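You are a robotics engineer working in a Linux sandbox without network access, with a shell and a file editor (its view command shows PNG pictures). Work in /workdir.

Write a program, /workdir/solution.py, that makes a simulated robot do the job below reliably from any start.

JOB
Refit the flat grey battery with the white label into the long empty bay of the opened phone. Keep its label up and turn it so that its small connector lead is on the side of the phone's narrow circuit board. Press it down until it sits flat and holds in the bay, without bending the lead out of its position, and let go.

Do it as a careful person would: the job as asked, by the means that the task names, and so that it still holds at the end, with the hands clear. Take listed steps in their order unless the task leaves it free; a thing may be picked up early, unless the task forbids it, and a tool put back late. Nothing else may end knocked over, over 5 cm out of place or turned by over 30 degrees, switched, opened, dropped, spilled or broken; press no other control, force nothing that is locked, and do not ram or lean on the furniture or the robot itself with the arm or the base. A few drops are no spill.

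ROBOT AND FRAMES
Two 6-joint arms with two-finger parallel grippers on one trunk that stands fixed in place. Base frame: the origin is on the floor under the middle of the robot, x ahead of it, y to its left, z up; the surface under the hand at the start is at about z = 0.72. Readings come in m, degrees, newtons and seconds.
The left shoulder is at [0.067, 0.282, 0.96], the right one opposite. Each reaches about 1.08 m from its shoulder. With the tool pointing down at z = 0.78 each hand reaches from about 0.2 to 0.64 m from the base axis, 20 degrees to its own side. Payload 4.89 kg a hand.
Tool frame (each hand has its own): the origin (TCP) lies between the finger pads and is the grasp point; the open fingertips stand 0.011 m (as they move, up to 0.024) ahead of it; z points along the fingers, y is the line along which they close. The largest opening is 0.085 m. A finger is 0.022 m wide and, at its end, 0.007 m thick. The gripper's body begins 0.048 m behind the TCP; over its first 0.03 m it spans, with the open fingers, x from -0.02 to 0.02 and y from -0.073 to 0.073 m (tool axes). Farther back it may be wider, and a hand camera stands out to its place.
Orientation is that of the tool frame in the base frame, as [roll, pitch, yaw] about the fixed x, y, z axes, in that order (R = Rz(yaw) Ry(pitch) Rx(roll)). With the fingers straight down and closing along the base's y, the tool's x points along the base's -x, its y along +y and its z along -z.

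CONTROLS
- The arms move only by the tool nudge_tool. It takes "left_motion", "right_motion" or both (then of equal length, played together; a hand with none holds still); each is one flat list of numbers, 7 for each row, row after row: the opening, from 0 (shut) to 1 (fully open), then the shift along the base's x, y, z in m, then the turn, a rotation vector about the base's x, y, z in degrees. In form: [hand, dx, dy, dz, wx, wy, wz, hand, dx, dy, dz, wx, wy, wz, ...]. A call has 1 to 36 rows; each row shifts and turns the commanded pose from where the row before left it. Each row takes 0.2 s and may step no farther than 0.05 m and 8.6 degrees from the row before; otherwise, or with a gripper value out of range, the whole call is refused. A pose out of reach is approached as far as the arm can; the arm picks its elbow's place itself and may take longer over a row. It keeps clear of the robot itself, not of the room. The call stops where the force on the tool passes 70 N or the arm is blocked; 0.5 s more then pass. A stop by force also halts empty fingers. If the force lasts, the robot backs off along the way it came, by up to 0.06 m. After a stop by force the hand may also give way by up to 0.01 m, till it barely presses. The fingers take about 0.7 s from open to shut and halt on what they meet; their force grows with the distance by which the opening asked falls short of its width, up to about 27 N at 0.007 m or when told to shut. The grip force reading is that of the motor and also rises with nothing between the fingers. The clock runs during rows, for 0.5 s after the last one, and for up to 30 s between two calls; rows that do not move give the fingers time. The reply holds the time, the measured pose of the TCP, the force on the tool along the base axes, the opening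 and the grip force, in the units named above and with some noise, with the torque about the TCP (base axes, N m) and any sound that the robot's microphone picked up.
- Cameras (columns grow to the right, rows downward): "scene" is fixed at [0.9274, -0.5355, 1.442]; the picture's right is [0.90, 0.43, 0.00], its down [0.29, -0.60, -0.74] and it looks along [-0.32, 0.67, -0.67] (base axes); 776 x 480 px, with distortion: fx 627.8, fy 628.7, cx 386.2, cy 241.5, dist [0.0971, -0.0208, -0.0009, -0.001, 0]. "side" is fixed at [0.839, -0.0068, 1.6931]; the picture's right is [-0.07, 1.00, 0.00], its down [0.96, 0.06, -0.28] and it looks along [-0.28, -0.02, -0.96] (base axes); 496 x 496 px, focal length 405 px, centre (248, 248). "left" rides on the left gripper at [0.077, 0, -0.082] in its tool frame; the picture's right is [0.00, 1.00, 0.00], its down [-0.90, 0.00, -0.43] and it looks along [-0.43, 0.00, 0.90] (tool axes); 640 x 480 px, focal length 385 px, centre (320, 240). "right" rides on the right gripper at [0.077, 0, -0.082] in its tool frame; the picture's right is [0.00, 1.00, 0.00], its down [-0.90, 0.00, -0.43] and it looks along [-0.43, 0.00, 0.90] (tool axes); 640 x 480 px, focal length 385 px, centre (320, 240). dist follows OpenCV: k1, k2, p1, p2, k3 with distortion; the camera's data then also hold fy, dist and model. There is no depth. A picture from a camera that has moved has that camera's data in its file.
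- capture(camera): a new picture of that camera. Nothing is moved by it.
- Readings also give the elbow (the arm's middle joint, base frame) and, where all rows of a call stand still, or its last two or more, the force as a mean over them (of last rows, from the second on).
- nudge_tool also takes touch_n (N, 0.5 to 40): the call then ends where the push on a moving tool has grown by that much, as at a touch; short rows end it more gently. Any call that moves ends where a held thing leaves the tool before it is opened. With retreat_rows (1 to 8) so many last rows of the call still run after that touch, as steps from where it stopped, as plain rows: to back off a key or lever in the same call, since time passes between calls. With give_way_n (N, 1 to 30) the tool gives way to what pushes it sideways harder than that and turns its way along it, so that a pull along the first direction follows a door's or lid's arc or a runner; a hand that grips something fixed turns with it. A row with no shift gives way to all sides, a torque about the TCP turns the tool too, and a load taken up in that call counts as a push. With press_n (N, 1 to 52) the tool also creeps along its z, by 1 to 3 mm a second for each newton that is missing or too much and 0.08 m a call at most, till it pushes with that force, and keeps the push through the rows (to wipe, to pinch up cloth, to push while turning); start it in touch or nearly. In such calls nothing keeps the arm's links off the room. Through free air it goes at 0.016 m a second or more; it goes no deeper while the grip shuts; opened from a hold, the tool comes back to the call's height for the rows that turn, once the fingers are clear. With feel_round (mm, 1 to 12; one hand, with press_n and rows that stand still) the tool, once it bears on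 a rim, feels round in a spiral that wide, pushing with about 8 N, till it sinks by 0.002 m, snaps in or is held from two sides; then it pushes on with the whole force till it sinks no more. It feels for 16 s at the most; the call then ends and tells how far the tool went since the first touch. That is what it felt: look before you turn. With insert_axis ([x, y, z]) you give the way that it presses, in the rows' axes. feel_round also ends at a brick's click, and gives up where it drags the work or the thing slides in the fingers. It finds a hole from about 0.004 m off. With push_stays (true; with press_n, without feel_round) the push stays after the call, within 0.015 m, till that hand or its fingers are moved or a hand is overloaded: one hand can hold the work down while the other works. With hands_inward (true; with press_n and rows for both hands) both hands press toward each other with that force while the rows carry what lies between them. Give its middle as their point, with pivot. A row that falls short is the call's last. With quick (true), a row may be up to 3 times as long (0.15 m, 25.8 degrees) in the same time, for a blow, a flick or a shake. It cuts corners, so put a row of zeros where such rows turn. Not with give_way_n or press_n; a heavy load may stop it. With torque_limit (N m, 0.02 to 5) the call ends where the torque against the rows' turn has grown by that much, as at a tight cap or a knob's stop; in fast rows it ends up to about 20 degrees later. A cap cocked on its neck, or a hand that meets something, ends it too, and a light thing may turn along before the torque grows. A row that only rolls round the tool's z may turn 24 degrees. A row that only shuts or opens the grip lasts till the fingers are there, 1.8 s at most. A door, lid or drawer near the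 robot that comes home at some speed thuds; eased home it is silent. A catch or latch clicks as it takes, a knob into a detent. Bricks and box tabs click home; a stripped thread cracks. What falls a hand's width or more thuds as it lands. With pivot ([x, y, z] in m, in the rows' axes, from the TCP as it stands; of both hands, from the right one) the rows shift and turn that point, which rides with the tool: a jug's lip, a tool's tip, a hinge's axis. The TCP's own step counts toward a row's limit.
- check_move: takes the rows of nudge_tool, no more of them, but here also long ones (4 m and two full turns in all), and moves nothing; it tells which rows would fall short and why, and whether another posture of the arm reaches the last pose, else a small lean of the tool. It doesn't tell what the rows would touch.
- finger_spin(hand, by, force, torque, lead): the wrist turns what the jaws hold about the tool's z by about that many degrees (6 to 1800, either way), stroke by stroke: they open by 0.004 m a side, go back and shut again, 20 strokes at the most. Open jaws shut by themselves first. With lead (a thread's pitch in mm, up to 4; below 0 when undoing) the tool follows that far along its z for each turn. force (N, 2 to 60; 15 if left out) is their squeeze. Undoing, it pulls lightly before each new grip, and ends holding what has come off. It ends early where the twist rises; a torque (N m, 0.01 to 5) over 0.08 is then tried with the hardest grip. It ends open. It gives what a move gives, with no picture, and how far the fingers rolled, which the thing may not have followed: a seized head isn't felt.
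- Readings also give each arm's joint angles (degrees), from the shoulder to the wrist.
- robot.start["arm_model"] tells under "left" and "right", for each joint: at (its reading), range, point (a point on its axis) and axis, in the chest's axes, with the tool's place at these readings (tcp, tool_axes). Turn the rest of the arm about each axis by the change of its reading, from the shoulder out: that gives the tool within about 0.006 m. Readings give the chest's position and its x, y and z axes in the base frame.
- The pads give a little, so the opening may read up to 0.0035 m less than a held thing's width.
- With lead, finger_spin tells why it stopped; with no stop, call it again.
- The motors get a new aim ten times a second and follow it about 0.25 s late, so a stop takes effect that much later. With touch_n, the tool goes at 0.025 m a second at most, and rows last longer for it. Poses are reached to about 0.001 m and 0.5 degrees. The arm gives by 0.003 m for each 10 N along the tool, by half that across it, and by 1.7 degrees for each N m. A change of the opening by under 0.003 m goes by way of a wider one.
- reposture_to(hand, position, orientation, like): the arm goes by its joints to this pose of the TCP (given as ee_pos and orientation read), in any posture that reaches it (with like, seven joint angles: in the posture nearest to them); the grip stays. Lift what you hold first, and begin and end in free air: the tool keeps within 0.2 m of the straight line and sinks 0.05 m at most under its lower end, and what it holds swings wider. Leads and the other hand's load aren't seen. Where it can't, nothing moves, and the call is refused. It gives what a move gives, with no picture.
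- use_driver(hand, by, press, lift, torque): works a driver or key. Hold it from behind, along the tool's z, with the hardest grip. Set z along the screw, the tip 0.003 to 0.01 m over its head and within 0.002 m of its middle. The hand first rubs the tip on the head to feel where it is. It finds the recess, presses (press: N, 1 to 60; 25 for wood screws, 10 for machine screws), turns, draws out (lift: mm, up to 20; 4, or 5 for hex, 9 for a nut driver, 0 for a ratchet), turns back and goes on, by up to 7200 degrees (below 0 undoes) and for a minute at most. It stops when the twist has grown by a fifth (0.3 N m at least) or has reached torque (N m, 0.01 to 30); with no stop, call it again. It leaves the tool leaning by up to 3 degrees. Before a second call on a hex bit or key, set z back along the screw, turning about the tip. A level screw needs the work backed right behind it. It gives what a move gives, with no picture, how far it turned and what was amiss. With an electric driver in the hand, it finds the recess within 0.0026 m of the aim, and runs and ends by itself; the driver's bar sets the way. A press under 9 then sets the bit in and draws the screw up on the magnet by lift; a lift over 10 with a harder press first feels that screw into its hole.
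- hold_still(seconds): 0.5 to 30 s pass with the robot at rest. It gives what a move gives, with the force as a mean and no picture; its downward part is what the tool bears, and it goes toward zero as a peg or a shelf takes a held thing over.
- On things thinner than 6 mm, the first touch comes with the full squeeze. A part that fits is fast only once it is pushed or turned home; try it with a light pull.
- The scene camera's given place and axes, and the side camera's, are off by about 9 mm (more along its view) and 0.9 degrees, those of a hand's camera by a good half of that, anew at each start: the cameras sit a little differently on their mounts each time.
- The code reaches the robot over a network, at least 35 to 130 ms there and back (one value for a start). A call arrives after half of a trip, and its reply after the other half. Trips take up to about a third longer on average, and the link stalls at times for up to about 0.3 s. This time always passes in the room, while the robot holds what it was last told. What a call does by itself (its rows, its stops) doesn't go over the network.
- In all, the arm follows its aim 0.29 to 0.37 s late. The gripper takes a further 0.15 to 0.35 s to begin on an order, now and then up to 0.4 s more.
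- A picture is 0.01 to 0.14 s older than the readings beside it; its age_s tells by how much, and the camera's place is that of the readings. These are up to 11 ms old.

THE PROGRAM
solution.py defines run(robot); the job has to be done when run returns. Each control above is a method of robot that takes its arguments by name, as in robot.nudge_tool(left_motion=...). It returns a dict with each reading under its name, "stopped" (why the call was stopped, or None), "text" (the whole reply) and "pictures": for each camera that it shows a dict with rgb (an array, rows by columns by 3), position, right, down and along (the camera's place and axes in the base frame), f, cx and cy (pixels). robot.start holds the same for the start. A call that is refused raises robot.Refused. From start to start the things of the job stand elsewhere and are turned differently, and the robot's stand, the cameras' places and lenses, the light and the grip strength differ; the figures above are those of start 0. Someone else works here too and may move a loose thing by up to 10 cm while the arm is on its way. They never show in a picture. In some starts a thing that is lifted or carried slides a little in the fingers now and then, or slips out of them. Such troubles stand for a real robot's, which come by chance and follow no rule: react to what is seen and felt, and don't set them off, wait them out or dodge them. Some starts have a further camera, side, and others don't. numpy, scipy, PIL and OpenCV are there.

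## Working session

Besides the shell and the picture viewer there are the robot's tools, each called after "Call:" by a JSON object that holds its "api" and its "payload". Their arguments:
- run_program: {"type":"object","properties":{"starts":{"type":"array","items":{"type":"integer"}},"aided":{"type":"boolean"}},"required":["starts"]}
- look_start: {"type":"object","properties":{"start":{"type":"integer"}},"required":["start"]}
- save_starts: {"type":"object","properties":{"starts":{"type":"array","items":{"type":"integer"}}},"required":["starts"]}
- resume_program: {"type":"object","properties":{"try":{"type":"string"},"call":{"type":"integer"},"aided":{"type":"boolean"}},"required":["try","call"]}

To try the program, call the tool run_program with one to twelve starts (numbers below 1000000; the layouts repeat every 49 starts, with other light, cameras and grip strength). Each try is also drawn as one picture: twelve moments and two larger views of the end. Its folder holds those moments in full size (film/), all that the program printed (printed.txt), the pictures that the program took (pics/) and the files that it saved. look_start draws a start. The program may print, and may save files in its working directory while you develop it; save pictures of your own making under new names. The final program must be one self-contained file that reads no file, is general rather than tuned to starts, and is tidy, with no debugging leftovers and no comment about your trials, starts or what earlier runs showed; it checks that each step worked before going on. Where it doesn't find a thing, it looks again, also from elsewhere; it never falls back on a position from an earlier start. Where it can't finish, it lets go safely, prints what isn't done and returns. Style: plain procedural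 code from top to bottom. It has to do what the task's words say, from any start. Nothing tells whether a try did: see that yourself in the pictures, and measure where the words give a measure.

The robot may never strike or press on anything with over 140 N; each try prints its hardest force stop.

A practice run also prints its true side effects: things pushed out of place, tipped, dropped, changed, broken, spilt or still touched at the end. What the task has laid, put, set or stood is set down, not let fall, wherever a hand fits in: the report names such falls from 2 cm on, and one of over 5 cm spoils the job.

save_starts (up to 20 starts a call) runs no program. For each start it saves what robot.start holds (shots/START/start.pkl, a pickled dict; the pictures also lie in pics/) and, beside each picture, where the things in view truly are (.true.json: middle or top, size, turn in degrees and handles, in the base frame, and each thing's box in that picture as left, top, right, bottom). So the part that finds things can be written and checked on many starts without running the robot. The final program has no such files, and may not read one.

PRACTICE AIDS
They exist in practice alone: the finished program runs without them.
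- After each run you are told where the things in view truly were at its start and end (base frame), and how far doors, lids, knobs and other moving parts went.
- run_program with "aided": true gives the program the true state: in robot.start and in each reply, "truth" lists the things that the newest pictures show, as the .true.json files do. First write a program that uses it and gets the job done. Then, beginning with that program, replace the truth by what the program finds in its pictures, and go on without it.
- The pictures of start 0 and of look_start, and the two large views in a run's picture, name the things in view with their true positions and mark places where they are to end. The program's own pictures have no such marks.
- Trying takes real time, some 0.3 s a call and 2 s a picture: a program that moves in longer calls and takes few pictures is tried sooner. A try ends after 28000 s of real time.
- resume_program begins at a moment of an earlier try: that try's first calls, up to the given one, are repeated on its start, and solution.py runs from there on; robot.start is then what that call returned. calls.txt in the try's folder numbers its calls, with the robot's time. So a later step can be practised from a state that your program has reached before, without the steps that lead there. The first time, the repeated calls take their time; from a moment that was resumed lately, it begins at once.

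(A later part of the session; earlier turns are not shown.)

Call:
{"api": "run_program", "payload": {"starts": [0,1,2,3,5,38], "aided": true}}

```text
start 0: the program ran to its end; ended at 102 s after 70 calls; force stops 0; side effects: none; picture: runs/014_start0/film.png
truly, at the start (base frame, m): opened phone middle [0.926, 0.035, 0.723], turned -4.0 degrees; navy curtain middle [0.674, -0.332, 1.033], its own corners [[0.654, -0.499, 0.153], [0.683, -0.158, 0.154], [0.687, -0.155, 1.91], [0.669, -0.5, 1.91]], 2% lying open; alcohol bottle cap middle [0.45, -0.05, 0.822], turned 90.0 degrees; alcohol bottle middle [0.45, -0.05, 0.766], turned 90.0 degrees; plastic spudger middle [0.55, 0.35, 0.723], turned 90.0 degrees; parts case handle middle [0.465, 0.1, 0.806], turned to -0.0 degrees (shut 0.0, open 178.0); parts case lid middle [0.45, 0.1, 0.792], turned to -0.0 degrees (shut 0.0, open 100.0); parts case latch middle [0.492, 0.1, 0.756], turned to 0.0 degrees (shut 0.0, open 80.0); teal precision screwdriver middle [0.55, 0.156, 0.728], turned 90.0 degrees; rosin block middle [0.446, 0.122, 0.731], turned 95.0 degrees; glass screen guard middle [0.702, 0.321, 0.72], turned 142.0 degrees; aluminium parts case middle [0.45, 0.1, 0.745], turned 90.0 degrees; driver swivel cap middle [0.55, 0.087, 0.726], turned to 0.0 degrees (shut 0.0, open 360.0); sealed cleaner tin middle [0.779, 0.223, 0.788], turned 83.0 degrees; spare flex board middle [0.438, 0.076, 0.736], turned 113.0 degrees; amber tape roll middle [0.444, 0.074, 0.729], turned 87.0 degrees
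truly, at the end (base frame, m): opened phone middle [0.926, 0.035, 0.723], turned -4.0 degrees; toothpick pot cap middle [0.809, -0.076, 0.784], turned 90.0 degrees; toothpick middle [0.805, -0.065, 0.753], turned 90.0 degrees; navy curtain middle [0.674, -0.332, 1.033], its own corners [[0.654, -0.499, 0.153], [0.683, -0.158, 0.154], [0.687, -0.155, 1.91], [0.669, -0.5, 1.91]], 2% lying open; toothpick middle [0.804, -0.072, 0.753], turned 90.0 degrees; toothpick middle [0.8, -0.079, 0.753], turned 90.0 degrees; toothpick middle [0.809, -0.073, 0.753], turned 90.0 degrees; toothpick middle [0.806, -0.08, 0.753], turned 90.0 degrees; toothpick pot middle [0.809, -0.076, 0.752], turned 90.0 degrees; toothpick middle [0.819, -0.082, 0.753], turned 90.0 degrees; toothpick middle [0.814, -0.086, 0.753], turned 90.0 degrees; alcohol bottle cap middle [0.45, -0.05, 0.822], turned 90.0 degrees; board screw middle [0.856, 0.014, 0.724], turned -4.0 degrees; board screw middle [0.856, 0.055, 0.724], turned -4.0 degrees; board screw middle [0.866, 0.021, 0.725], turned -4.0 degrees; sealed cleaner tin middle [0.779, 0.223, 0.788], turned 83.0 degrees
truly, parts that move: parts case handle turns from 0 (shut) to 178 (open) degrees: -0 at the start, -0 to -0 on the way, -0 at the end; parts case lid turns from 0 (shut) to 100 (open) degrees: -0 at the start, -0 to -0 on the way, -0 at the end; parts case latch turns from 0 (shut) to 80 (open) degrees: 0 at the start, 0 to 0 on the way, 0 at the end; driver swivel cap turns from 0 (shut) to 360 (open) degrees: 0 at the start, 0 to 0 on the way, 0 at the end; phone battery lead turns from 0 (shut) to 95 (open) degrees: -0 at the start, -0 to -0 on the way, -0 at the end
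Done: the battery sits in the bay.

start 1: the program ran to its end; ended at 348 s after 287 calls; force stops 0; side effects: none; picture: runs/014_start1/film.png
truly, at the start (base frame, m): opened phone middle [0.965, -0.017, 0.723], turned 177.0 degrees; navy curtain middle [0.674, -0.432, 1.033], its own corners [[0.654, -0.6, 0.153], [0.684, -0.259, 0.154], [0.687, -0.255, 1.91], [0.669, -0.6, 1.91]], 2% lying open; alcohol bottle cap middle [0.45, -0.15, 0.822], turned 90.0 degrees; plastic spudger middle [0.55, 0.25, 0.723], turned 90.0 degrees; glass screen guard middle [0.702, 0.221, 0.72], turned 142.0 degrees; repair book cover middle [0.695, 0.388, 0.734], turned to -0.0 degrees (shut 0.0, open 180.0); lamp lower arm middle [0.889, 0.258, 0.942], turned to -0.0 degrees (shut -15.0, open 35.0); repair book middle [0.695, 0.388, 0.727], turned 86.0 degrees; sealed cleaner tin middle [0.779, 0.123, 0.788], turned 83.0 degrees; white wiping rag middle [0.793, 0.263, 0.724], its own corners [[0.793, 0.164, 0.721], [0.729, 0.256, 0.721], [0.796, 0.357, 0.721], [0.731, 0.271, 0.723]], 58% lying open; alcohol bottle middle [0.45, -0.15, 0.766], turned 90.0 degrees; toothpick pot cap middle [0.809, -0.176, 0.784], turned 90.0 degrees; phone display middle [0.827, 0.117, 0.792], turned 173.0 degrees; lamp swivel middle [0.868, 0.288, 0.767], turned to -0.0 degrees (shut -70.0, open 70.0); toothpick middle [0.8, -0.179, 0.753], turned 90.0 degrees; toothpick pot middle [0.809, -0.176, 0.752], turned 90.0 degrees
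truly, at the end (base frame, m): opened phone middle [0.965, -0.017, 0.723], turned 177.0 degrees; phone battery middle [0.82, -0.035, 0.722], turned 180.0 degrees; phone battery lead middle [0.847, -0.001, 0.723], turned to -0.0 degrees (shut 0.0, open 95.0); antenna plate middle [0.897, -0.015, 0.725], turned 177.0 degrees; camera bracket middle [0.899, 0.013, 0.725], turned 177.0 degrees; phone display middle [0.827, 0.117, 0.792], turned 173.0 degrees; toothpick pot cap middle [0.809, -0.176, 0.784], turned 90.0 degrees; toothpick middle [0.805, -0.165, 0.753], turned 90.0 degrees; toothpick middle [0.818, -0.169, 0.753], turned 90.0 degrees; toothpick middle [0.809, -0.173, 0.753], turned 90.0 degrees; toothpick middle [0.804, -0.172, 0.753], turned 90.0 degrees; toothpick middle [0.819, -0.177, 0.753], turned 90.0 degrees; toothpick pot middle [0.809, -0.176, 0.752], turned 90.0 degrees; sealed cleaner tin middle [0.779, 0.123, 0.788], turned 83.0 degrees; toothpick middle [0.806, -0.18, 0.753], turned 90.0 degrees; toothpick middle [0.8, -0.179, 0.753], turned 90.0 degrees
truly, parts that move: repair book cover turns from 0 (shut) to 180 (open) degrees: -0 at the start, -0 to -0 on the way, -0 at the end; lamp lower arm turns from -15 (shut) to 35 (open) degrees: -0 at the start, -0 to -0 on the way, -0 at the end; lamp swivel turns from -70 (shut) to 70 (open) degrees: -0 at the start, -0 to -0 on the way, -0 at the end; parts case handle turns from 0 (shut) to 178 (open) degrees: -0 at the start, -0 to -0 on the way, -0 at the end; parts case latch turns from 0 (shut) to 80 (open) degrees: 0 at the start, 0 to 0 on the way, 0 at the end; parts case lid turns from 0 (shut) to 100 (open) degrees: -0 at the start, -0 to -0 on the way, -0 at the end; driver swivel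 cap turns from 0 (shut) to 360 (open) degrees: 0 at the start, 0 to 0 on the way, 0 at the end; phone battery lead turns from 0 (shut) to 95 (open) degrees: -0 at the start, -0 to -0 on the way, -0 at the end
Setback: the battery slipped out of the fingers
Setback: the battery slipped out of the fingers
Setback: the battery slipped out of the fingers
Setback: the battery slipped out of the fingers
Setback: the battery slipped out of the fingers
Setback: the battery slipped out of the fingers
Setback: the battery slipped out of the fingers
Not done: the battery is not seated in the bay.

start 2: the program ran to its end; ended at 129 s after 83 calls; force stops 0; side effects: none; picture: runs/014_start2/film.png
truly, at the start (base frame, m): opened phone middle [0.868, -0.013, 0.723], turned 175.0 degrees; alcohol bottle cap middle [0.35, -0.15, 0.822], turned 90.0 degrees; toothpick pot cap middle [0.709, -0.176, 0.784], turned 90.0 degrees; alcohol bottle middle [0.35, -0.15, 0.766], turned 90.0 degrees; toothpick middle [0.7, -0.179, 0.753], turned 90.0 degrees; toothpick middle [0.704, -0.172, 0.753], turned 90.0 degrees; toothpick middle [0.706, -0.18, 0.753], turned 90.0 degrees; toothpick middle [0.705, -0.165, 0.753], turned 90.0 degrees; toothpick middle [0.714, -0.186, 0.753], turned 90.0 degrees; toothpick pot middle [0.709, -0.176, 0.752], turned 90.0 degrees; toothpick middle [0.719, -0.182, 0.753], turned 90.0 degrees; toothpick middle [0.718, -0.169, 0.753], turned 90.0 degrees; navy curtain middle [0.574, -0.432, 1.033], its own corners [[0.554, -0.599, 0.153], [0.583, -0.258, 0.154], [0.587, -0.255, 1.91], [0.569, -0.6, 1.91]], 2% lying open; sealed cleaner tin middle [0.679, 0.123, 0.788], turned 83.0 degrees; driver swivel cap middle [0.45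, -0.013, 0.726], turned to 0.0 degrees (shut 0.0, open 360.0); lamp lower arm middle [0.789, 0.258, 0.942], turned to -0.0 degrees (shut -15.0, open 35.0)
truly, at the end (base frame, m): opened phone middle [0.868, -0.013, 0.723], turned 175.0 degrees; phone display middle [0.727, 0.117, 0.792], turned 173.0 degrees; sealed cleaner tin middle [0.679, 0.123, 0.788], turned 83.0 degrees; alcohol bottle cap middle [0.35, -0.15, 0.822], turned 90.0 degrees; tiny screw middle [0.803, 0.012, 0.725], turned 175.0 degrees; camera bracket middle [0.804, 0.019, 0.725], turned 175.0 degrees; tiny screw middle [0.805, 0.026, 0.725], turned 175.0 degrees; antenna plate middle [0.801, -0.009, 0.725], turned 175.0 degrees; rear camera module middle [0.807, 0.018, 0.723], turned 175.0 degrees; board screw middle [0.805, -0.035, 0.724], turned 175.0 degrees; board screw middle [0.836, 0.007, 0.723], turned 175.0 degrees; black mini screwdriver middle [0.818, 0.116, 0.724], turned 58.0 degrees; toothpick pot cap middle [0.709, -0.176, 0.784], turned 90.0 degrees; steel probe middle [0.812, 0.095, 0.722], turned 60.0 degrees; opening pick middle [0.822, 0.083, 0.72], turned 78.0 degrees; alcohol bottle middle [0.35, -0.15, 0.766], turned 90.0 degrees
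truly, parts that move: driver swivel cap turns from 0 (shut) to 360 (open) degrees: 0 at the start, 0 to 0 on the way, 0 at the end; lamp lower arm turns from -15 (shut) to 35 (open) degrees: -0 at the start, -0 to -0 on the way, -0 at the end; phone battery lead turns from 0 (shut) to 95 (open) degrees: -0 at the start, -0 to -0 on the way, -0 at the end
Setback: the battery slipped out of the fingers
Done: the battery sits in the bay.

start 3: the program ran to its end; ended at 90 s after 62 calls; force stops 0; side effects: none; picture: runs/014_start3/film.png
truly, at the start (base frame, m): opened phone middle [0.872, 0.015, 0.723], turned 165.0 degrees; alcohol bottle cap middle [0.35, -0.1, 0.822], turned 90.0 degrees; glass screen guard middle [0.602, 0.271, 0.72], turned 142.0 degrees; alcohol bottle middle [0.35, -0.1, 0.766], turned 90.0 degrees; plastic spudger middle [0.45, 0.3, 0.723], turned 90.0 degrees; sealed cleaner tin middle [0.679, 0.174, 0.788], turned 83.0 degrees; navy curtain middle [0.574, -0.382, 1.033], its own corners [[0.555, -0.549, 0.153], [0.583, -0.208, 0.154], [0.587, -0.205, 1.91], [0.569, -0.55, 1.91]], 2% lying open; lamp lower arm middle [0.789, 0.308, 0.942], turned to -0.0 degrees (shut -15.0, open 35.0); repair book cover middle [0.595, 0.438, 0.734], turned to -0.0 degrees (shut 0.0, open 180.0); repair book middle [0.595, 0.438, 0.727], turned 86.0 degrees; white wiping rag middle [0.693, 0.313, 0.724], its own corners [[0.693, 0.215, 0.721], [0.628, 0.307, 0.721], [0.696, 0.407, 0.721], [0.631, 0.321, 0.723]], 58% lying open; phone display middle [0.727, 0.168, 0.792], turned 173.0 degrees; lamp swivel middle [0.768, 0.338, 0.767], turned to -0.0 degrees (shut -70.0, open 70.0); nipper handle middle [0.736, 0.24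, 0.728], turned to -0.0 degrees (shut 0.0, open 28.0); parts case handle middle [0.365, 0.05, 0.806], turned to -0.0 degrees (shut 0.0, open 178.0); black flex board middle [0.758, 0.237, 0.721], turned 90.0 degrees
truly, at the end (base frame, m): opened phone middle [0.872, 0.015, 0.723], turned 165.0 degrees; alcohol bottle cap middle [0.35, -0.1, 0.822], turned 90.0 degrees; phone display middle [0.727, 0.168, 0.792], turned 173.0 degrees; toothpick pot cap middle [0.709, -0.126, 0.784], turned 90.0 degrees; sealed cleaner tin middle [0.679, 0.174, 0.788], turned 83.0 degrees; board screw middle [0.796, 0.01, 0.724], turned 165.0 degrees; antenna plate middle [0.806, 0.03, 0.725], turned 165.0 degrees; toothpick middle [0.705, -0.115, 0.753], turned 90.0 degrees; board screw middle [0.806, 0.005, 0.724], turned 165.0 degrees; toothpick middle [0.718, -0.119, 0.753], turned 90.0 degrees; tiny screw middle [0.812, 0.051, 0.725], turned 165.0 degrees; toothpick middle [0.709, -0.122, 0.753], turned 90.0 degrees; toothpick middle [0.704, -0.122, 0.753], turned 90.0 degrees; camera bracket middle [0.814, 0.058, 0.725], turned 166.0 degrees; rear camera module middle [0.817, 0.056, 0.723], turned 165.0 degrees; toothpick middle [0.72, -0.127, 0.753], turned 90.0 degrees
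truly, parts that move: lamp lower arm turns from -15 (shut) to 35 (open) degrees: -0 at the start, -0 to -0 on the way, -0 at the end; repair book cover turns from 0 (shut) to 180 (open) degrees: -0 at the start, -0 to -0 on the way, -0 at the end; lamp swivel turns from -70 (shut) to 70 (open) degrees: -0 at the start, -0 to -0 on the way, -0 at the end; nipper handle turns from 0 (shut) to 28 (open) degrees: -0 at the start, -0 to -0 on the way, -0 at the end; parts case handle turns from 0 (shut) to 178 (open) degrees: -0 at the start, -0 to -0 on the way, -0 at the end; parts case lid turns from 0 (shut) to 100 (open) degrees: -0 at the start, -0 to -0 on the way, -0 at the end; phone battery lead turns from 0 (shut) to 95 (open) degrees: -0 at the start, -0 to -0 on the way, -0 at the end; driver swivel cap turns from 0 (shut) to 360 (open) degrees: 0 at the start, 0 to 0 on the way, 0 at the end
Done: the battery sits in the bay.

start 5: the program ran to its end; ended at 91 s after 68 calls; force stops 0; side effects: none; picture: runs/014_start5/film.png
truly, at the start (base frame, m): opened phone middle [0.92, -0.036, 0.723], turned -24.0 degrees; lamp lower arm middle [0.839, 0.258, 0.942], turned to -0.0 degrees (shut -15.0, open 35.0); navy curtain middle [0.625, -0.433, 1.033], its own corners [[0.605, -0.601, 0.153], [0.636, -0.26, 0.154], [0.637, -0.255, 1.91], [0.619, -0.6, 1.91]], 2% lying open; sealed cleaner tin middle [0.729, 0.124, 0.788], turned 83.0 degrees; phone display middle [0.777, 0.118, 0.792], turned 173.0 degrees; lamp swivel middle [0.818, 0.288, 0.767], turned to -0.0 degrees (shut -70.0, open 70.0); nipper handle middle [0.787, 0.19, 0.728], turned to -0.0 degrees (shut 0.0, open 28.0); white wiping rag middle [0.743, 0.263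, 0.724], its own corners [[0.743, 0.165, 0.721], [0.678, 0.257, 0.721], [0.746, 0.357, 0.721], [0.681, 0.271, 0.723]], 58% lying open; black flex board middle [0.808, 0.187, 0.721], turned 90.0 degrees; steel nippers middle [0.811, 0.17, 0.723], turned 90.0 degrees; glass screen guard middle [0.652, 0.221, 0.72], turned 142.0 degrees; suction cup middle [0.825, 0.149, 0.726], turned 90.0 degrees; desk lamp middle [0.857, 0.277, 0.739], turned 90.0 degrees; tweezer leaf middle [0.863, 0.168, 0.724], turned to -0.0 degrees (shut 0.0, open 3.0); pink tweezers middle [0.868, 0.175, 0.72], turned 53.0 degrees; cleaning toothbrush middle [0.863, 0.135, 0.725], turned -120.0 degrees
truly, at the end (base frame, m): opened phone middle [0.92, -0.036, 0.723], turned -24.0 degrees; navy curtain middle [0.625, -0.433, 1.033], its own corners [[0.605, -0.601, 0.153], [0.636, -0.26, 0.154], [0.637, -0.255, 1.91], [0.619, -0.6, 1.91]], 2% lying open; sealed cleaner tin middle [0.729, 0.124, 0.788], turned 83.0 degrees; phone display middle [0.777, 0.118, 0.792], turned 173.0 degrees; board screw middle [0.847, -0.032, 0.724], turned -24.0 degrees; board screw middle [0.861, 0.006, 0.724], turned -24.0 degrees; toothpick pot cap middle [0.759, -0.176, 0.784], turned 90.0 degrees; board screw middle [0.858, -0.029, 0.725], turned -24.0 degrees; battery cover middle [0.859, 0.079, 0.722], turned 11.0 degrees; black mini screwdriver middle [0.868, 0.117, 0.724], turned 58.0 degrees; steel probe middle [0.862, 0.095, 0.722], turned 60.0 degrees; suction cup middle [0.825, 0.149, 0.726], turned 90.0 degrees; opening pick middle [0.872, 0.083, 0.72], turned 78.0 degrees; steel nippers middle [0.811, 0.17, 0.723], turned 90.0 degrees; board screw middle [0.873, -0.052, 0.723], turned -24.0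 degrees; phone battery lead middle [0.882, -0.043, 0.724], turned to -0.0 degrees (shut 0.0, open 95.0)
truly, parts that move: lamp lower arm turns from -15 (shut) to 35 (open) degrees: -0 at the start, -0 to -0 on the way, -0 at the end; lamp swivel turns from -70 (shut) to 70 (open) degrees: -0 at the start, -0 to -0 on the way, -0 at the end; nipper handle turns from 0 (shut) to 28 (open) degrees: -0 at the start, -0 to -0 on the way, -0 at the end; tweezer leaf turns from 0 (shut) to 3 (open) degrees: -0 at the start, -0 to -0 on the way, -0 at the end; lamp upper arm turns from -30 (shut) to 30 (open) degrees: -0 at the start, -0 to -0 on the way, -0 at the end; phone battery lead turns from 0 (shut) to 95 (open) degrees: -0 at the start, -0 to -0 on the way, -0 at the end; parts case handle turns from 0 (shut) to 178 (open) degrees: -0 at the start, -0 to -0 on the way, -0 at the end; driver swivel cap turns from 0 (shut) to 360 (open) degrees: 0 at the start, 0 to 0 on the way, 0 at the end
Done: the battery sits in the bay.

start 38: the program ran to its end; ended at 258 s after 198 calls; force stops 0; side effects: none; picture: runs/014_start38/film.png
truly, at the start (base frame, m): opened phone middle [0.945, 0.039, 0.723], turned -173.0 degrees; navy curtain middle [0.674, -0.332, 1.033], its own corners [[0.654, -0.499, 0.153], [0.683, -0.158, 0.154], [0.687, -0.155, 1.91], [0.669, -0.5, 1.91]], 2% lying open; alcohol bottle cap middle [0.45, -0.05, 0.822], turned 90.0 degrees; plastic spudger middle [0.55, 0.35, 0.723], turned 90.0 degrees; parts case handle middle [0.465, 0.1, 0.806], turned to -0.0 degrees (shut 0.0, open 178.0); parts case lid middle [0.45, 0.1, 0.792], turned to -0.0 degrees (shut 0.0, open 100.0); alcohol bottle middle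 [0.45, -0.05, 0.766], turned 90.0 degrees; teal precision screwdriver middle [0.55, 0.156, 0.728], turned 90.0 degrees; parts case latch middle [0.492, 0.1, 0.756], turned to 0.0 degrees (shut 0.0, open 80.0); glass screen guard middle [0.702, 0.321, 0.72], turned 142.0 degrees; rosin block middle [0.446, 0.122, 0.731], turned 95.0 degrees; aluminium parts case middle [0.45, 0.1, 0.745], turned 90.0 degrees; driver swivel cap middle [0.55, 0.087, 0.726], turned to 0.0 degrees (shut 0.0, open 360.0); sealed cleaner tin middle [0.779, 0.223, 0.788], turned 83.0 degrees; spare flex board middle [0.438, 0.076, 0.736], turned 113.0 degrees; amber tape roll middle [0.444, 0.074, 0.729], turned 87.0 degrees
truly, at the end (base frame, m): opened phone middle [0.945, 0.038, 0.723], turned -173.0 degrees; toothpick pot cap middle [0.809, -0.076, 0.784], turned 90.0 degrees; toothpick middle [0.805, -0.065, 0.753], turned 90.0 degrees; navy curtain middle [0.674, -0.332, 1.033], its own corners [[0.654, -0.499, 0.153], [0.683, -0.158, 0.154], [0.687, -0.155, 1.91], [0.669, -0.5, 1.91]], 2% lying open; toothpick middle [0.804, -0.072, 0.753], turned 90.0 degrees; toothpick middle [0.8, -0.079, 0.753], turned 90.0 degrees; toothpick middle [0.809, -0.073, 0.753], turned 90.0 degrees; toothpick middle [0.806, -0.08, 0.753], turned 90.0 degrees; toothpick middle [0.818, -0.069, 0.753], turned 90.0 degrees; toothpick pot middle [0.809, -0.076, 0.752], turned 90.0 degrees; toothpick middle [0.819, -0.077, 0.753], turned 90.0 degrees; toothpick middle [0.814, -0.086, 0.753], turned 90.0 degrees; alcohol bottle cap middle [0.45, -0.05, 0.822], turned 90.0 degrees; sealed cleaner tin middle [0.779, 0.223, 0.788], turned 83.0 degrees; tiny screw middle [0.876, 0.049, 0.725], turned -173.0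 degrees; antenna plate middle [0.878, 0.028, 0.725], turned -173.0 degrees
truly, parts that move: parts case handle turns from 0 (shut) to 178 (open) degrees: -0 at the start, -0 to -0 on the way, -0 at the end; parts case lid turns from 0 (shut) to 100 (open) degrees: -0 at the start, -0 to -0 on the way, -0 at the end; parts case latch turns from 0 (shut) to 80 (open) degrees: 0 at the start, 0 to 0 on the way, 0 at the end; driver swivel cap turns from 0 (shut) to 360 (open) degrees: 0 at the start, 0 to 0 on the way, 0 at the end; phone battery lead turns from 0 (shut) to 95 (open) degrees: -0 at the start, -0 to 0.9 on the way, 0.9 at the end
Setback: the battery slipped out of the fingers
Setback: the battery slipped out of the fingers
Setback: the battery slipped out of the fingers
Setback: the battery slipped out of the fingers
Done: the battery sits in the bay.
```

```bash
cd /workdir; for s in 0 1 2 3 5 38; do echo "== $s"; python - <<EOF
import re
L=open('runs/014_start$s/trace.txt').read().split('\n')
tilt=None
for i,l in enumerate(L):
    if 'tilt' in l and 'tilt 0' not in l: tilt=l.strip()
    if "-16.] {'touch_n'" in l and 'o 0.05' in l:
        z=lambda k: re.search(r'-> \[(.*?)\]',L[k]).group(1).split()[2]
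        j=i+3
        while j<len(L) and not L[j].startswith('Setback') and 'misfit' not in L[j]: j+=1
        print(tilt,'touch',z(i),'rise',z(i+1),'shut',z(i+2),L[i+2].split('F')[1], '|', L[j-1][:150] if L[j].startswith('Setback') else 'ok')
EOF
done
```

```text
== 0
tilt 12 touch 741.5 rise 743.2 shut 743.4  [0.8, 0.3, 0.2] o 0.0468   | ok
== 1
tilt 26 touch 742.5 rise 744.5 shut 744.6  [0.4, -0.3, 0.5] o 0.0465   |  51.1 d [-1.7  3.7  0.3]  -> [697.3 -29.3 760.2] [25.6, -131.1] F [0.3, 0.6, 0.0] o 0.0392 stopped in row 9 (left hand): the held thing left the tool;
tilt 26 touch 742.6 rise 744.6 shut 744.9  [-0.2, -0.6, 0.0] o 0.0468   |  92.9 d [262.    0.5  -1.5]  -> [747.7 -29.2 762.7] [25.8, 179.6] F [-1.0, 0.4, 0.2] o 0.0391 stopped in row 5 (left hand): the held thing left the to
tilt 26 touch 742.3 rise 743.7 shut 744.6  [-1.0, -0.2, 2.5] o 0.0466   | 142.3 d [264.4   0.2  -0.2]  -> [785.  -28.7 758.9] [25.8, -179.9] F [0.3, 0.0, -0.7] o 0.0392 stopped in row 7 (left hand): the held thing left the t
tilt 26 touch 742.4 rise 743.6 shut 744.2  [0.8, -0.3, 0.6] o 0.047   | 192.3 d [266.1   0.5   0.8]  -> [794.2 -30.8 761.5] [25.6, -179.6] F [-0.4, -1.0, 0.2] o 0.0391 stopped in row 7 (left hand): the held thing left the 
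tilt 26 touch 742.6 rise 743.3 shut 744.4  [0.3, 0.2, 0.8] o 0.0467   | 242.9 d [269.3   0.1  -0.2]  -> [807.  -27.6 759.6] [25.7, 179.9] F [0.9, 0.5, -0.5] o 0.0388 stopped in row 8 (left hand): the held thing left the to
tilt 26 touch 742.5 rise 744.7 shut 744.7  [-0.2, 0.5, -0.4] o 0.0468   | 293.4 d [269.   -0.4  -0.1]  -> [823.4 -28.3 761.6] [25.4, -179.9] F [0.8, 0.6, 0.0] o 0.0392 stopped in row 9 (left hand): the held thing left the to
tilt 26 touch 742.5 rise 744.5 shut 744.6  [0.2, 0.2, 3.0] o 0.0467   | 344.7 d [267.7   0.4   0. ]  -> [833.7 -30.1 760.8] [25.7, 179.9] F [-0.1, -0.5, 1.1] o 0.0397 stopped in row 9 (left hand): the held thing left the t
== 2
tilt 12 touch 741.5 rise 743.7 shut 743.9  [-0.7, -0.1, 2.2] o 0.0469   |  46.2 d [ 0.  0. 15.]  -> [614.2 -22.3 759. ] [11.6, -89.7] F [-0.4, 0.4, -0.8] o 0.0396 stopped in row 2 (left hand): the held thing left the tool; t
tilt 12 touch 741.7 rise 742.8 shut 743.3  [0.4, 1.0, 2.7] o 0.0471   | ok
== 3
tilt 12 touch 741.5 rise 743.7 shut 743.9  [0.3, 0.6, 2.6] o 0.0469   | ok
== 5
tilt 16 touch 741.9 rise 742.9 shut 744.  [0.2, 0.2, -0.1] o 0.0469   | ok
== 38
tilt 22 touch 742.2 rise 743.8 shut 744.2  [0.4, -0.6, 0.1] o 0.047   |  55.3 d [237.  -0.   0.]  -> [873.1  67.1 759.5] [21.5, 179.7] F [-0.6, -0.3, -1.0] o 0.0392 stopped in row 11 (left hand): the held thing left the to
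tilt 22 touch 742.6 rise 743.6 shut 744.1  [-0.1, 0.5, 0.6] o 0.0468   | 106.8 d [241.8   0.5   0.2]  -> [820.9  67.6 760.9] [22.2, 179.7] F [-0.7, -1.0, 0.5] o 0.039 stopped in row 9 (left hand): the held thing left the to
tilt 22 touch 742.5 rise 744. shut 744.2  [0.7, -1.3, 0.4] o 0.0469   | 156.5 d [243.1   0.4   0.2]  -> [790.3  66.2 760. ] [21.9, -179.8] F [-0.2, -0.7, -0.9] o 0.0386 stopped in row 7 (left hand): the held thing left the
tilt 22 touch 742.4 rise 743.8 shut 744.1  [-0.2, 0.2, 0.7] o 0.047   | ok
```

```bash
cd /workdir; tail -52 runs/014_start38/trace.txt | cut -c1-150 | grep -v "^   tilt"; echo; sed -n 22,40p runs/014_start1/trace.txt | cut -c1-150
```

```text
   #24 B 0.99/0.25 [701.5  70.1 719.9] yaw -179.6 sl 0.4 err [ 0.5  1.1 -0.1] 0.4 (0.2s)
190.0 d [  6.    0.4 -12.8]  -> [704.3  70.9 793.5] [21.9, -179.6] F [0.0, -0.1, 0.3] o 0.0568  
   #25 B 1.00/0.19 [701.8  70.  720.1] yaw -179.8 sl 0.4 err [0.8 1.  0.1] 0.2 (0.3s)
   lens [ 5.8 -4.   9.6]
192.6 d [ -4.1  -0.9 -30.6]  -> [700.1  69.3 762.8] [21.9, -179.6] F [-0.1, 0.8, -1.1] o 0.0568  
   #26 B 1.00/0.14 [701.6  70.1 719.8] yaw -179.8 sl 0.4 err [ 0.6  1.1 -0.2] 0.2 (0.3s)
195.1 d [  0.1   0.9 -10.5]  -> [700.   70.2 751.7] [21.9, 179.9] F [0.3, 0.4, -1.0] o 0.0568  
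198.4 d [  0.   0. -16.] {'touch_n': 2.5} -> [700.5  70.9 742.4] [21.9, 179.8] F [-0.2, 0.3, -0.2] o 0.0568 stopped in row 14 (left hand): TOUCH b 
199.4 d [0.  0.  1.6]  -> [699.9  70.3 743.8] [21.9, 179.9] F [-0.1, -0.7, -0.3] o 0.0568  
201.0 d [0. 0. 0.]  -> [699.7  70.5 744.1] [21.9, 179.8] F [-0.2, 0.2, 0.7] o 0.047  
202.2 d [ 0.  0. 15.]  -> [699.4  70.5 758.9] [21.9, 179.8] F [0.5, 0.3, -0.6] o 0.047  
   #27 B 1.00/0.17 [701.8  71.4 734.6] yaw -179.8 sl 0.4 err [ 1.8  1.4 -0.4] 0.2 (0.3s)
204.6 d [-2.3 -1.9  0.1]  -> [697.4  68.5 758.9] [21.9, 179.8] F [0.1, -0.3, -0.6] o 0.047  
208.0 d [246.    0.    0.2]  -> [942.8  69.6 758.4] [22.1, 179.5] F [0.3, -0.2, -1.0] o 0.047  
209.4 d [ 10.6 -41.3   0.7]  -> [952.8  28.1 758.8] [22.0, -173.5] F [0.4, -0.1, -0.9] o 0.047  
   #28 B 0.92/0.27 [955.1  29.5 734.5] yaw -173.1 sl 0.2 err [ 1.1  0.5 -0.5] -0.1 (0.2s)
   #28 P 0.72/0.21 [946.1  39.6 719.7] yaw -173.0 sl 0.3 err [ 1.1  0.6 -0.3] 0.0 (0.3s)
   misfit [3.  0.5] 0.10 deg, worst 3.05, dz 14.8, slant 0.3
212.1 d [-2.9 -0.8 -3.1]  -> [950.3  27.4 755.7] [22.0, -173.0] F [0.1, 0.1, -0.1] o 0.047  
   misfit [ 0.3 -0.2] -0.40 deg, worst 0.61, dz 11.5, slant 0.3
213.5 d [-0.3  0.2 -3.8] {'touch_n': 2.5} -> [950.   27.8 752.9] [22.0, -173.0] F [-0.2, -0.2, -0.1] o 0.0391 stopped in row 2 (left hand): the held t
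Setback: the battery slipped out of the fingers
214.9 d [0. 0. 0.]  -> [950.   27.7 752.9] [22.0, -173.0] F [0.7, 0.0, 0.4] o 0.056  
216.8 d [ 0.  0. 60.]  -> [950.4  27.8 814.5] [22.0, -173.0] F [-0.5, -0.1, -0.6] o 0.056  
219.8 d [-320.4   -7.8  145.5]  -> [630.3  20.3 959.7] [0.2, 180.0] F [-0.1, 0.2, 0.0] o 0.056  
221.4 d [0. 0. 0.]  -> [630.5  20.8 959.5] [0.0, -180.0] F [0.7, -0.3, -1.1] o 0.0854  
   #29 B 0.95/0.53 [949.2  30.6 723.3] yaw -173.0 sl 0.1  (1.4s)
225.4 d [ 89.6  -1.  -39.4]  -> [718.6  19.5 919.3] [14.9, -180.0] F [-0.3, 0.0, 0.4] o 0.0854  
   #30 B 0.96/0.58 [949.4  29.2 723.1] yaw -173.1 sl 0.2  (1.4s)
   #30 P 0.78/0.27 [948.   40.1 717.6] yaw -172.7 sl 0.5 err [ 3.   1.1 -2.4] 0.3 (1.6s)
   lane 61.2
   spot [702.5  61.2 720. ]
   misfit [-4.7  0.6] 0.36 deg, worst 4.81, dz 5.5, slant 0.4
233.5 d [ 237.    10.7 -160. ]  -> [956.2  30.2 760.8] [21.9, -172.7] F [0.5, -0.1, -0.5] o 0.0854  
   #31 B 0.94/0.26 [951.9  28.7 722.3] yaw -173.2 sl 0.5 err [ 0.9  0.7 -0.7] -0.2 (0.3s)
   #31 P 0.81/0.29 [946.   39.6 719.9] yaw -172.7 sl 0.6 err [ 1.   0.6 -0.1] 0.3 (0.3s)
237.3 d [0. 0. 0.]  -> [956.1  30.2 760.3] [22.0, -172.8] F [0.3, 0.7, -1.1] o 0.0  
   misfit [-0.2  0. ] 0.53 deg, worst 0.57, dz 2.3, slant 0.1
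238.3 d [-3.  -1.4  0.3]  -> [953.1  28.1 760.4] [22.1, -172.7] F [-0.4, 0.5, 0.4] o 0.0  
241.4 d [  0.   0. -16.] {'touch_n': 2.5} -> [953.9  28.8 752.3] [22.0, -172.8] F [0.0, 0.0, 1.0] o 0.0 stopped in row 13 (left hand): TOUCH b 
245.1 d [  0.   0. -25.] {'touch_n': 20} -> [953.7  28.6 751. ] [22.1, -172.7] F [-0.2, 0.4, 3.3] o 0.0 stopped in row 16 (left hand): TOUCH b ['heard
246.1 d [0. 0. 5.]  -> [952.6  28.9 754.8] [22.0, -172.8] F [1.0, -0.1, -0.4] o 0.0  
248.4 d [  0.   0. -12.] {'touch_n': 2.5} -> [953.5  28.6 751.3] [22.1, -172.8] F [0.2, 0.6, 0.8] o 0.0 stopped in row 8 (left hand): TOUCH by 
249.8 d [ 0.  0. 20.]  -> [953.2  28.5 770.6] [22.0, -172.8] F [-0.1, -0.5, -1.1] o 0.0  
251.6 d [0. 0. 0.]  -> [953.2  28.5 770.8] [22.0, -172.8] F [0.6, 0.4, 0.0] o 0.0564  
   #32 B 1.00/0.24 [951.6  28.4 721. ] yaw -173.2 sl 0.4 err [0.6 0.4 0. ] 0.8 (0.2s)
   #32 P 0.85/0.37 [945.7  39.3 719.7] yaw -172.8 sl 0.4 err [ 0.7  1.3 -0.3] 0.2 (0.3s)
   misfit [-0.2  0.1] 0.45 deg, worst 0.53, dz 1.3, slant 0.1
255.3 d [ 0.  0. 60.]  -> [952.2  28.6 830.6] [22.0, -172.8] F [-0.6, 0.2, -0.1] o 0.0564  
258.1 d [-232.2   -8.6   89.4]  -> [720.9  19.4 921.2] [10.1, -179.8] F [-0.9, 0.3, -0.2] o 0.0564  
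Done: the battery sits in the bay.

 37.0 d [ -4.7  -4.9 -29.1]  -> [696.1 -31.  762.4] [26.4, -89.9] F [0.8, -0.8, 0.0] o 0.0557  
   #5 B 1.00/0.25 [696.9 -28.1 720. ] yaw -89.8 sl 0.1 err [-0.1 -0.1 -0. ] 0.2 (0.2s)
 39.4 d [ 0.9  0.1 -9.9]  -> [696.7 -30.5 752.8] [25.7, -90.0] F [0.4, 0.2, 0.4] o 0.0557  
 43.2 d [  0.   0. -16.] {'touch_n': 2.5} -> [698.  -30.5 742.5] [25.6, -90.0] F [0.2, -0.9, 0.5] o 0.0557 stopped in row 15 (left hand): TOUCH b 
 44.2 d [0.  0.  1.6]  -> [697.6 -29.9 744.5] [25.6, -90.0] F [0.0, 0.2, 0.7] o 0.0557  
 46.1 d [0. 0. 0.]  -> [697.7 -30.  744.6] [25.6, -89.9] F [0.4, -0.3, 0.5] o 0.0465  
 47.2 d [ 0.  0. 15.]  -> [696.7 -30.1 759.5] [25.6, -89.9] F [0.6, 0.2, -0.1] o 0.0465  
   #6 B 0.81/0.28 [696.4 -28.4 734.3] yaw -89.8 sl 0.2 err [-0.6 -0.4  0.3] 0.2 (0.3s)
 51.1 d [-1.7  3.7  0.3]  -> [697.3 -29.3 760.2] [25.6, -131.1] F [0.3, 0.6, 0.0] o 0.0392 stopped in row 9 (left hand): the held thing left the tool;
Setback: the battery slipped out of the fingers
 52.5 d [0. 0. 0.]  -> [697.3 -29.6 760.1] [25.6, -131.1] F [1.0, -0.1, -0.6] o 0.0564  
 54.6 d [ 0.  0. 60.]  -> [695.8 -29.4 820.5] [25.6, -131.1] F [-0.2, -0.2, -0.3] o 0.0564  
 57.3 d [-65.8  49.4 139.5]  -> [630.7  19.6 959.5] [0.3, -179.9] F [0.2, -0.1, 0.6] o 0.0564  
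 58.8 d [0. 0. 0.]  -> [630.7  19.5 959.4] [0.3, -179.8] F [0.2, -0.6, 1.1] o 0.0852  
   #7 B 0.97/0.56 [703.5 -29.9 720.9] yaw -122.9 sl 1.6 err [-0.5  0.1  0.9] 0.1 (1.4s)
 62.9 d [ 89.3   0.5 -39.4]  -> [722.4  20.1 919.6] [14.7, -179.9] F [-0.6, -0.9, 0.7] o 0.0852  
   #8 B 0.98/0.55 [704.2 -30.6 720.3] yaw -123.0 sl 1.1 err [ 0.2 -0.6  0.3] -0.0 (1.4s)
   #8 P 0.73/0.33 [970.2 -17.2 715.3] yaw 177.0 sl 0.1 err [ 5.2 -0.2 -4.7] 0.0 (1.7s)
   lane -29.0
```

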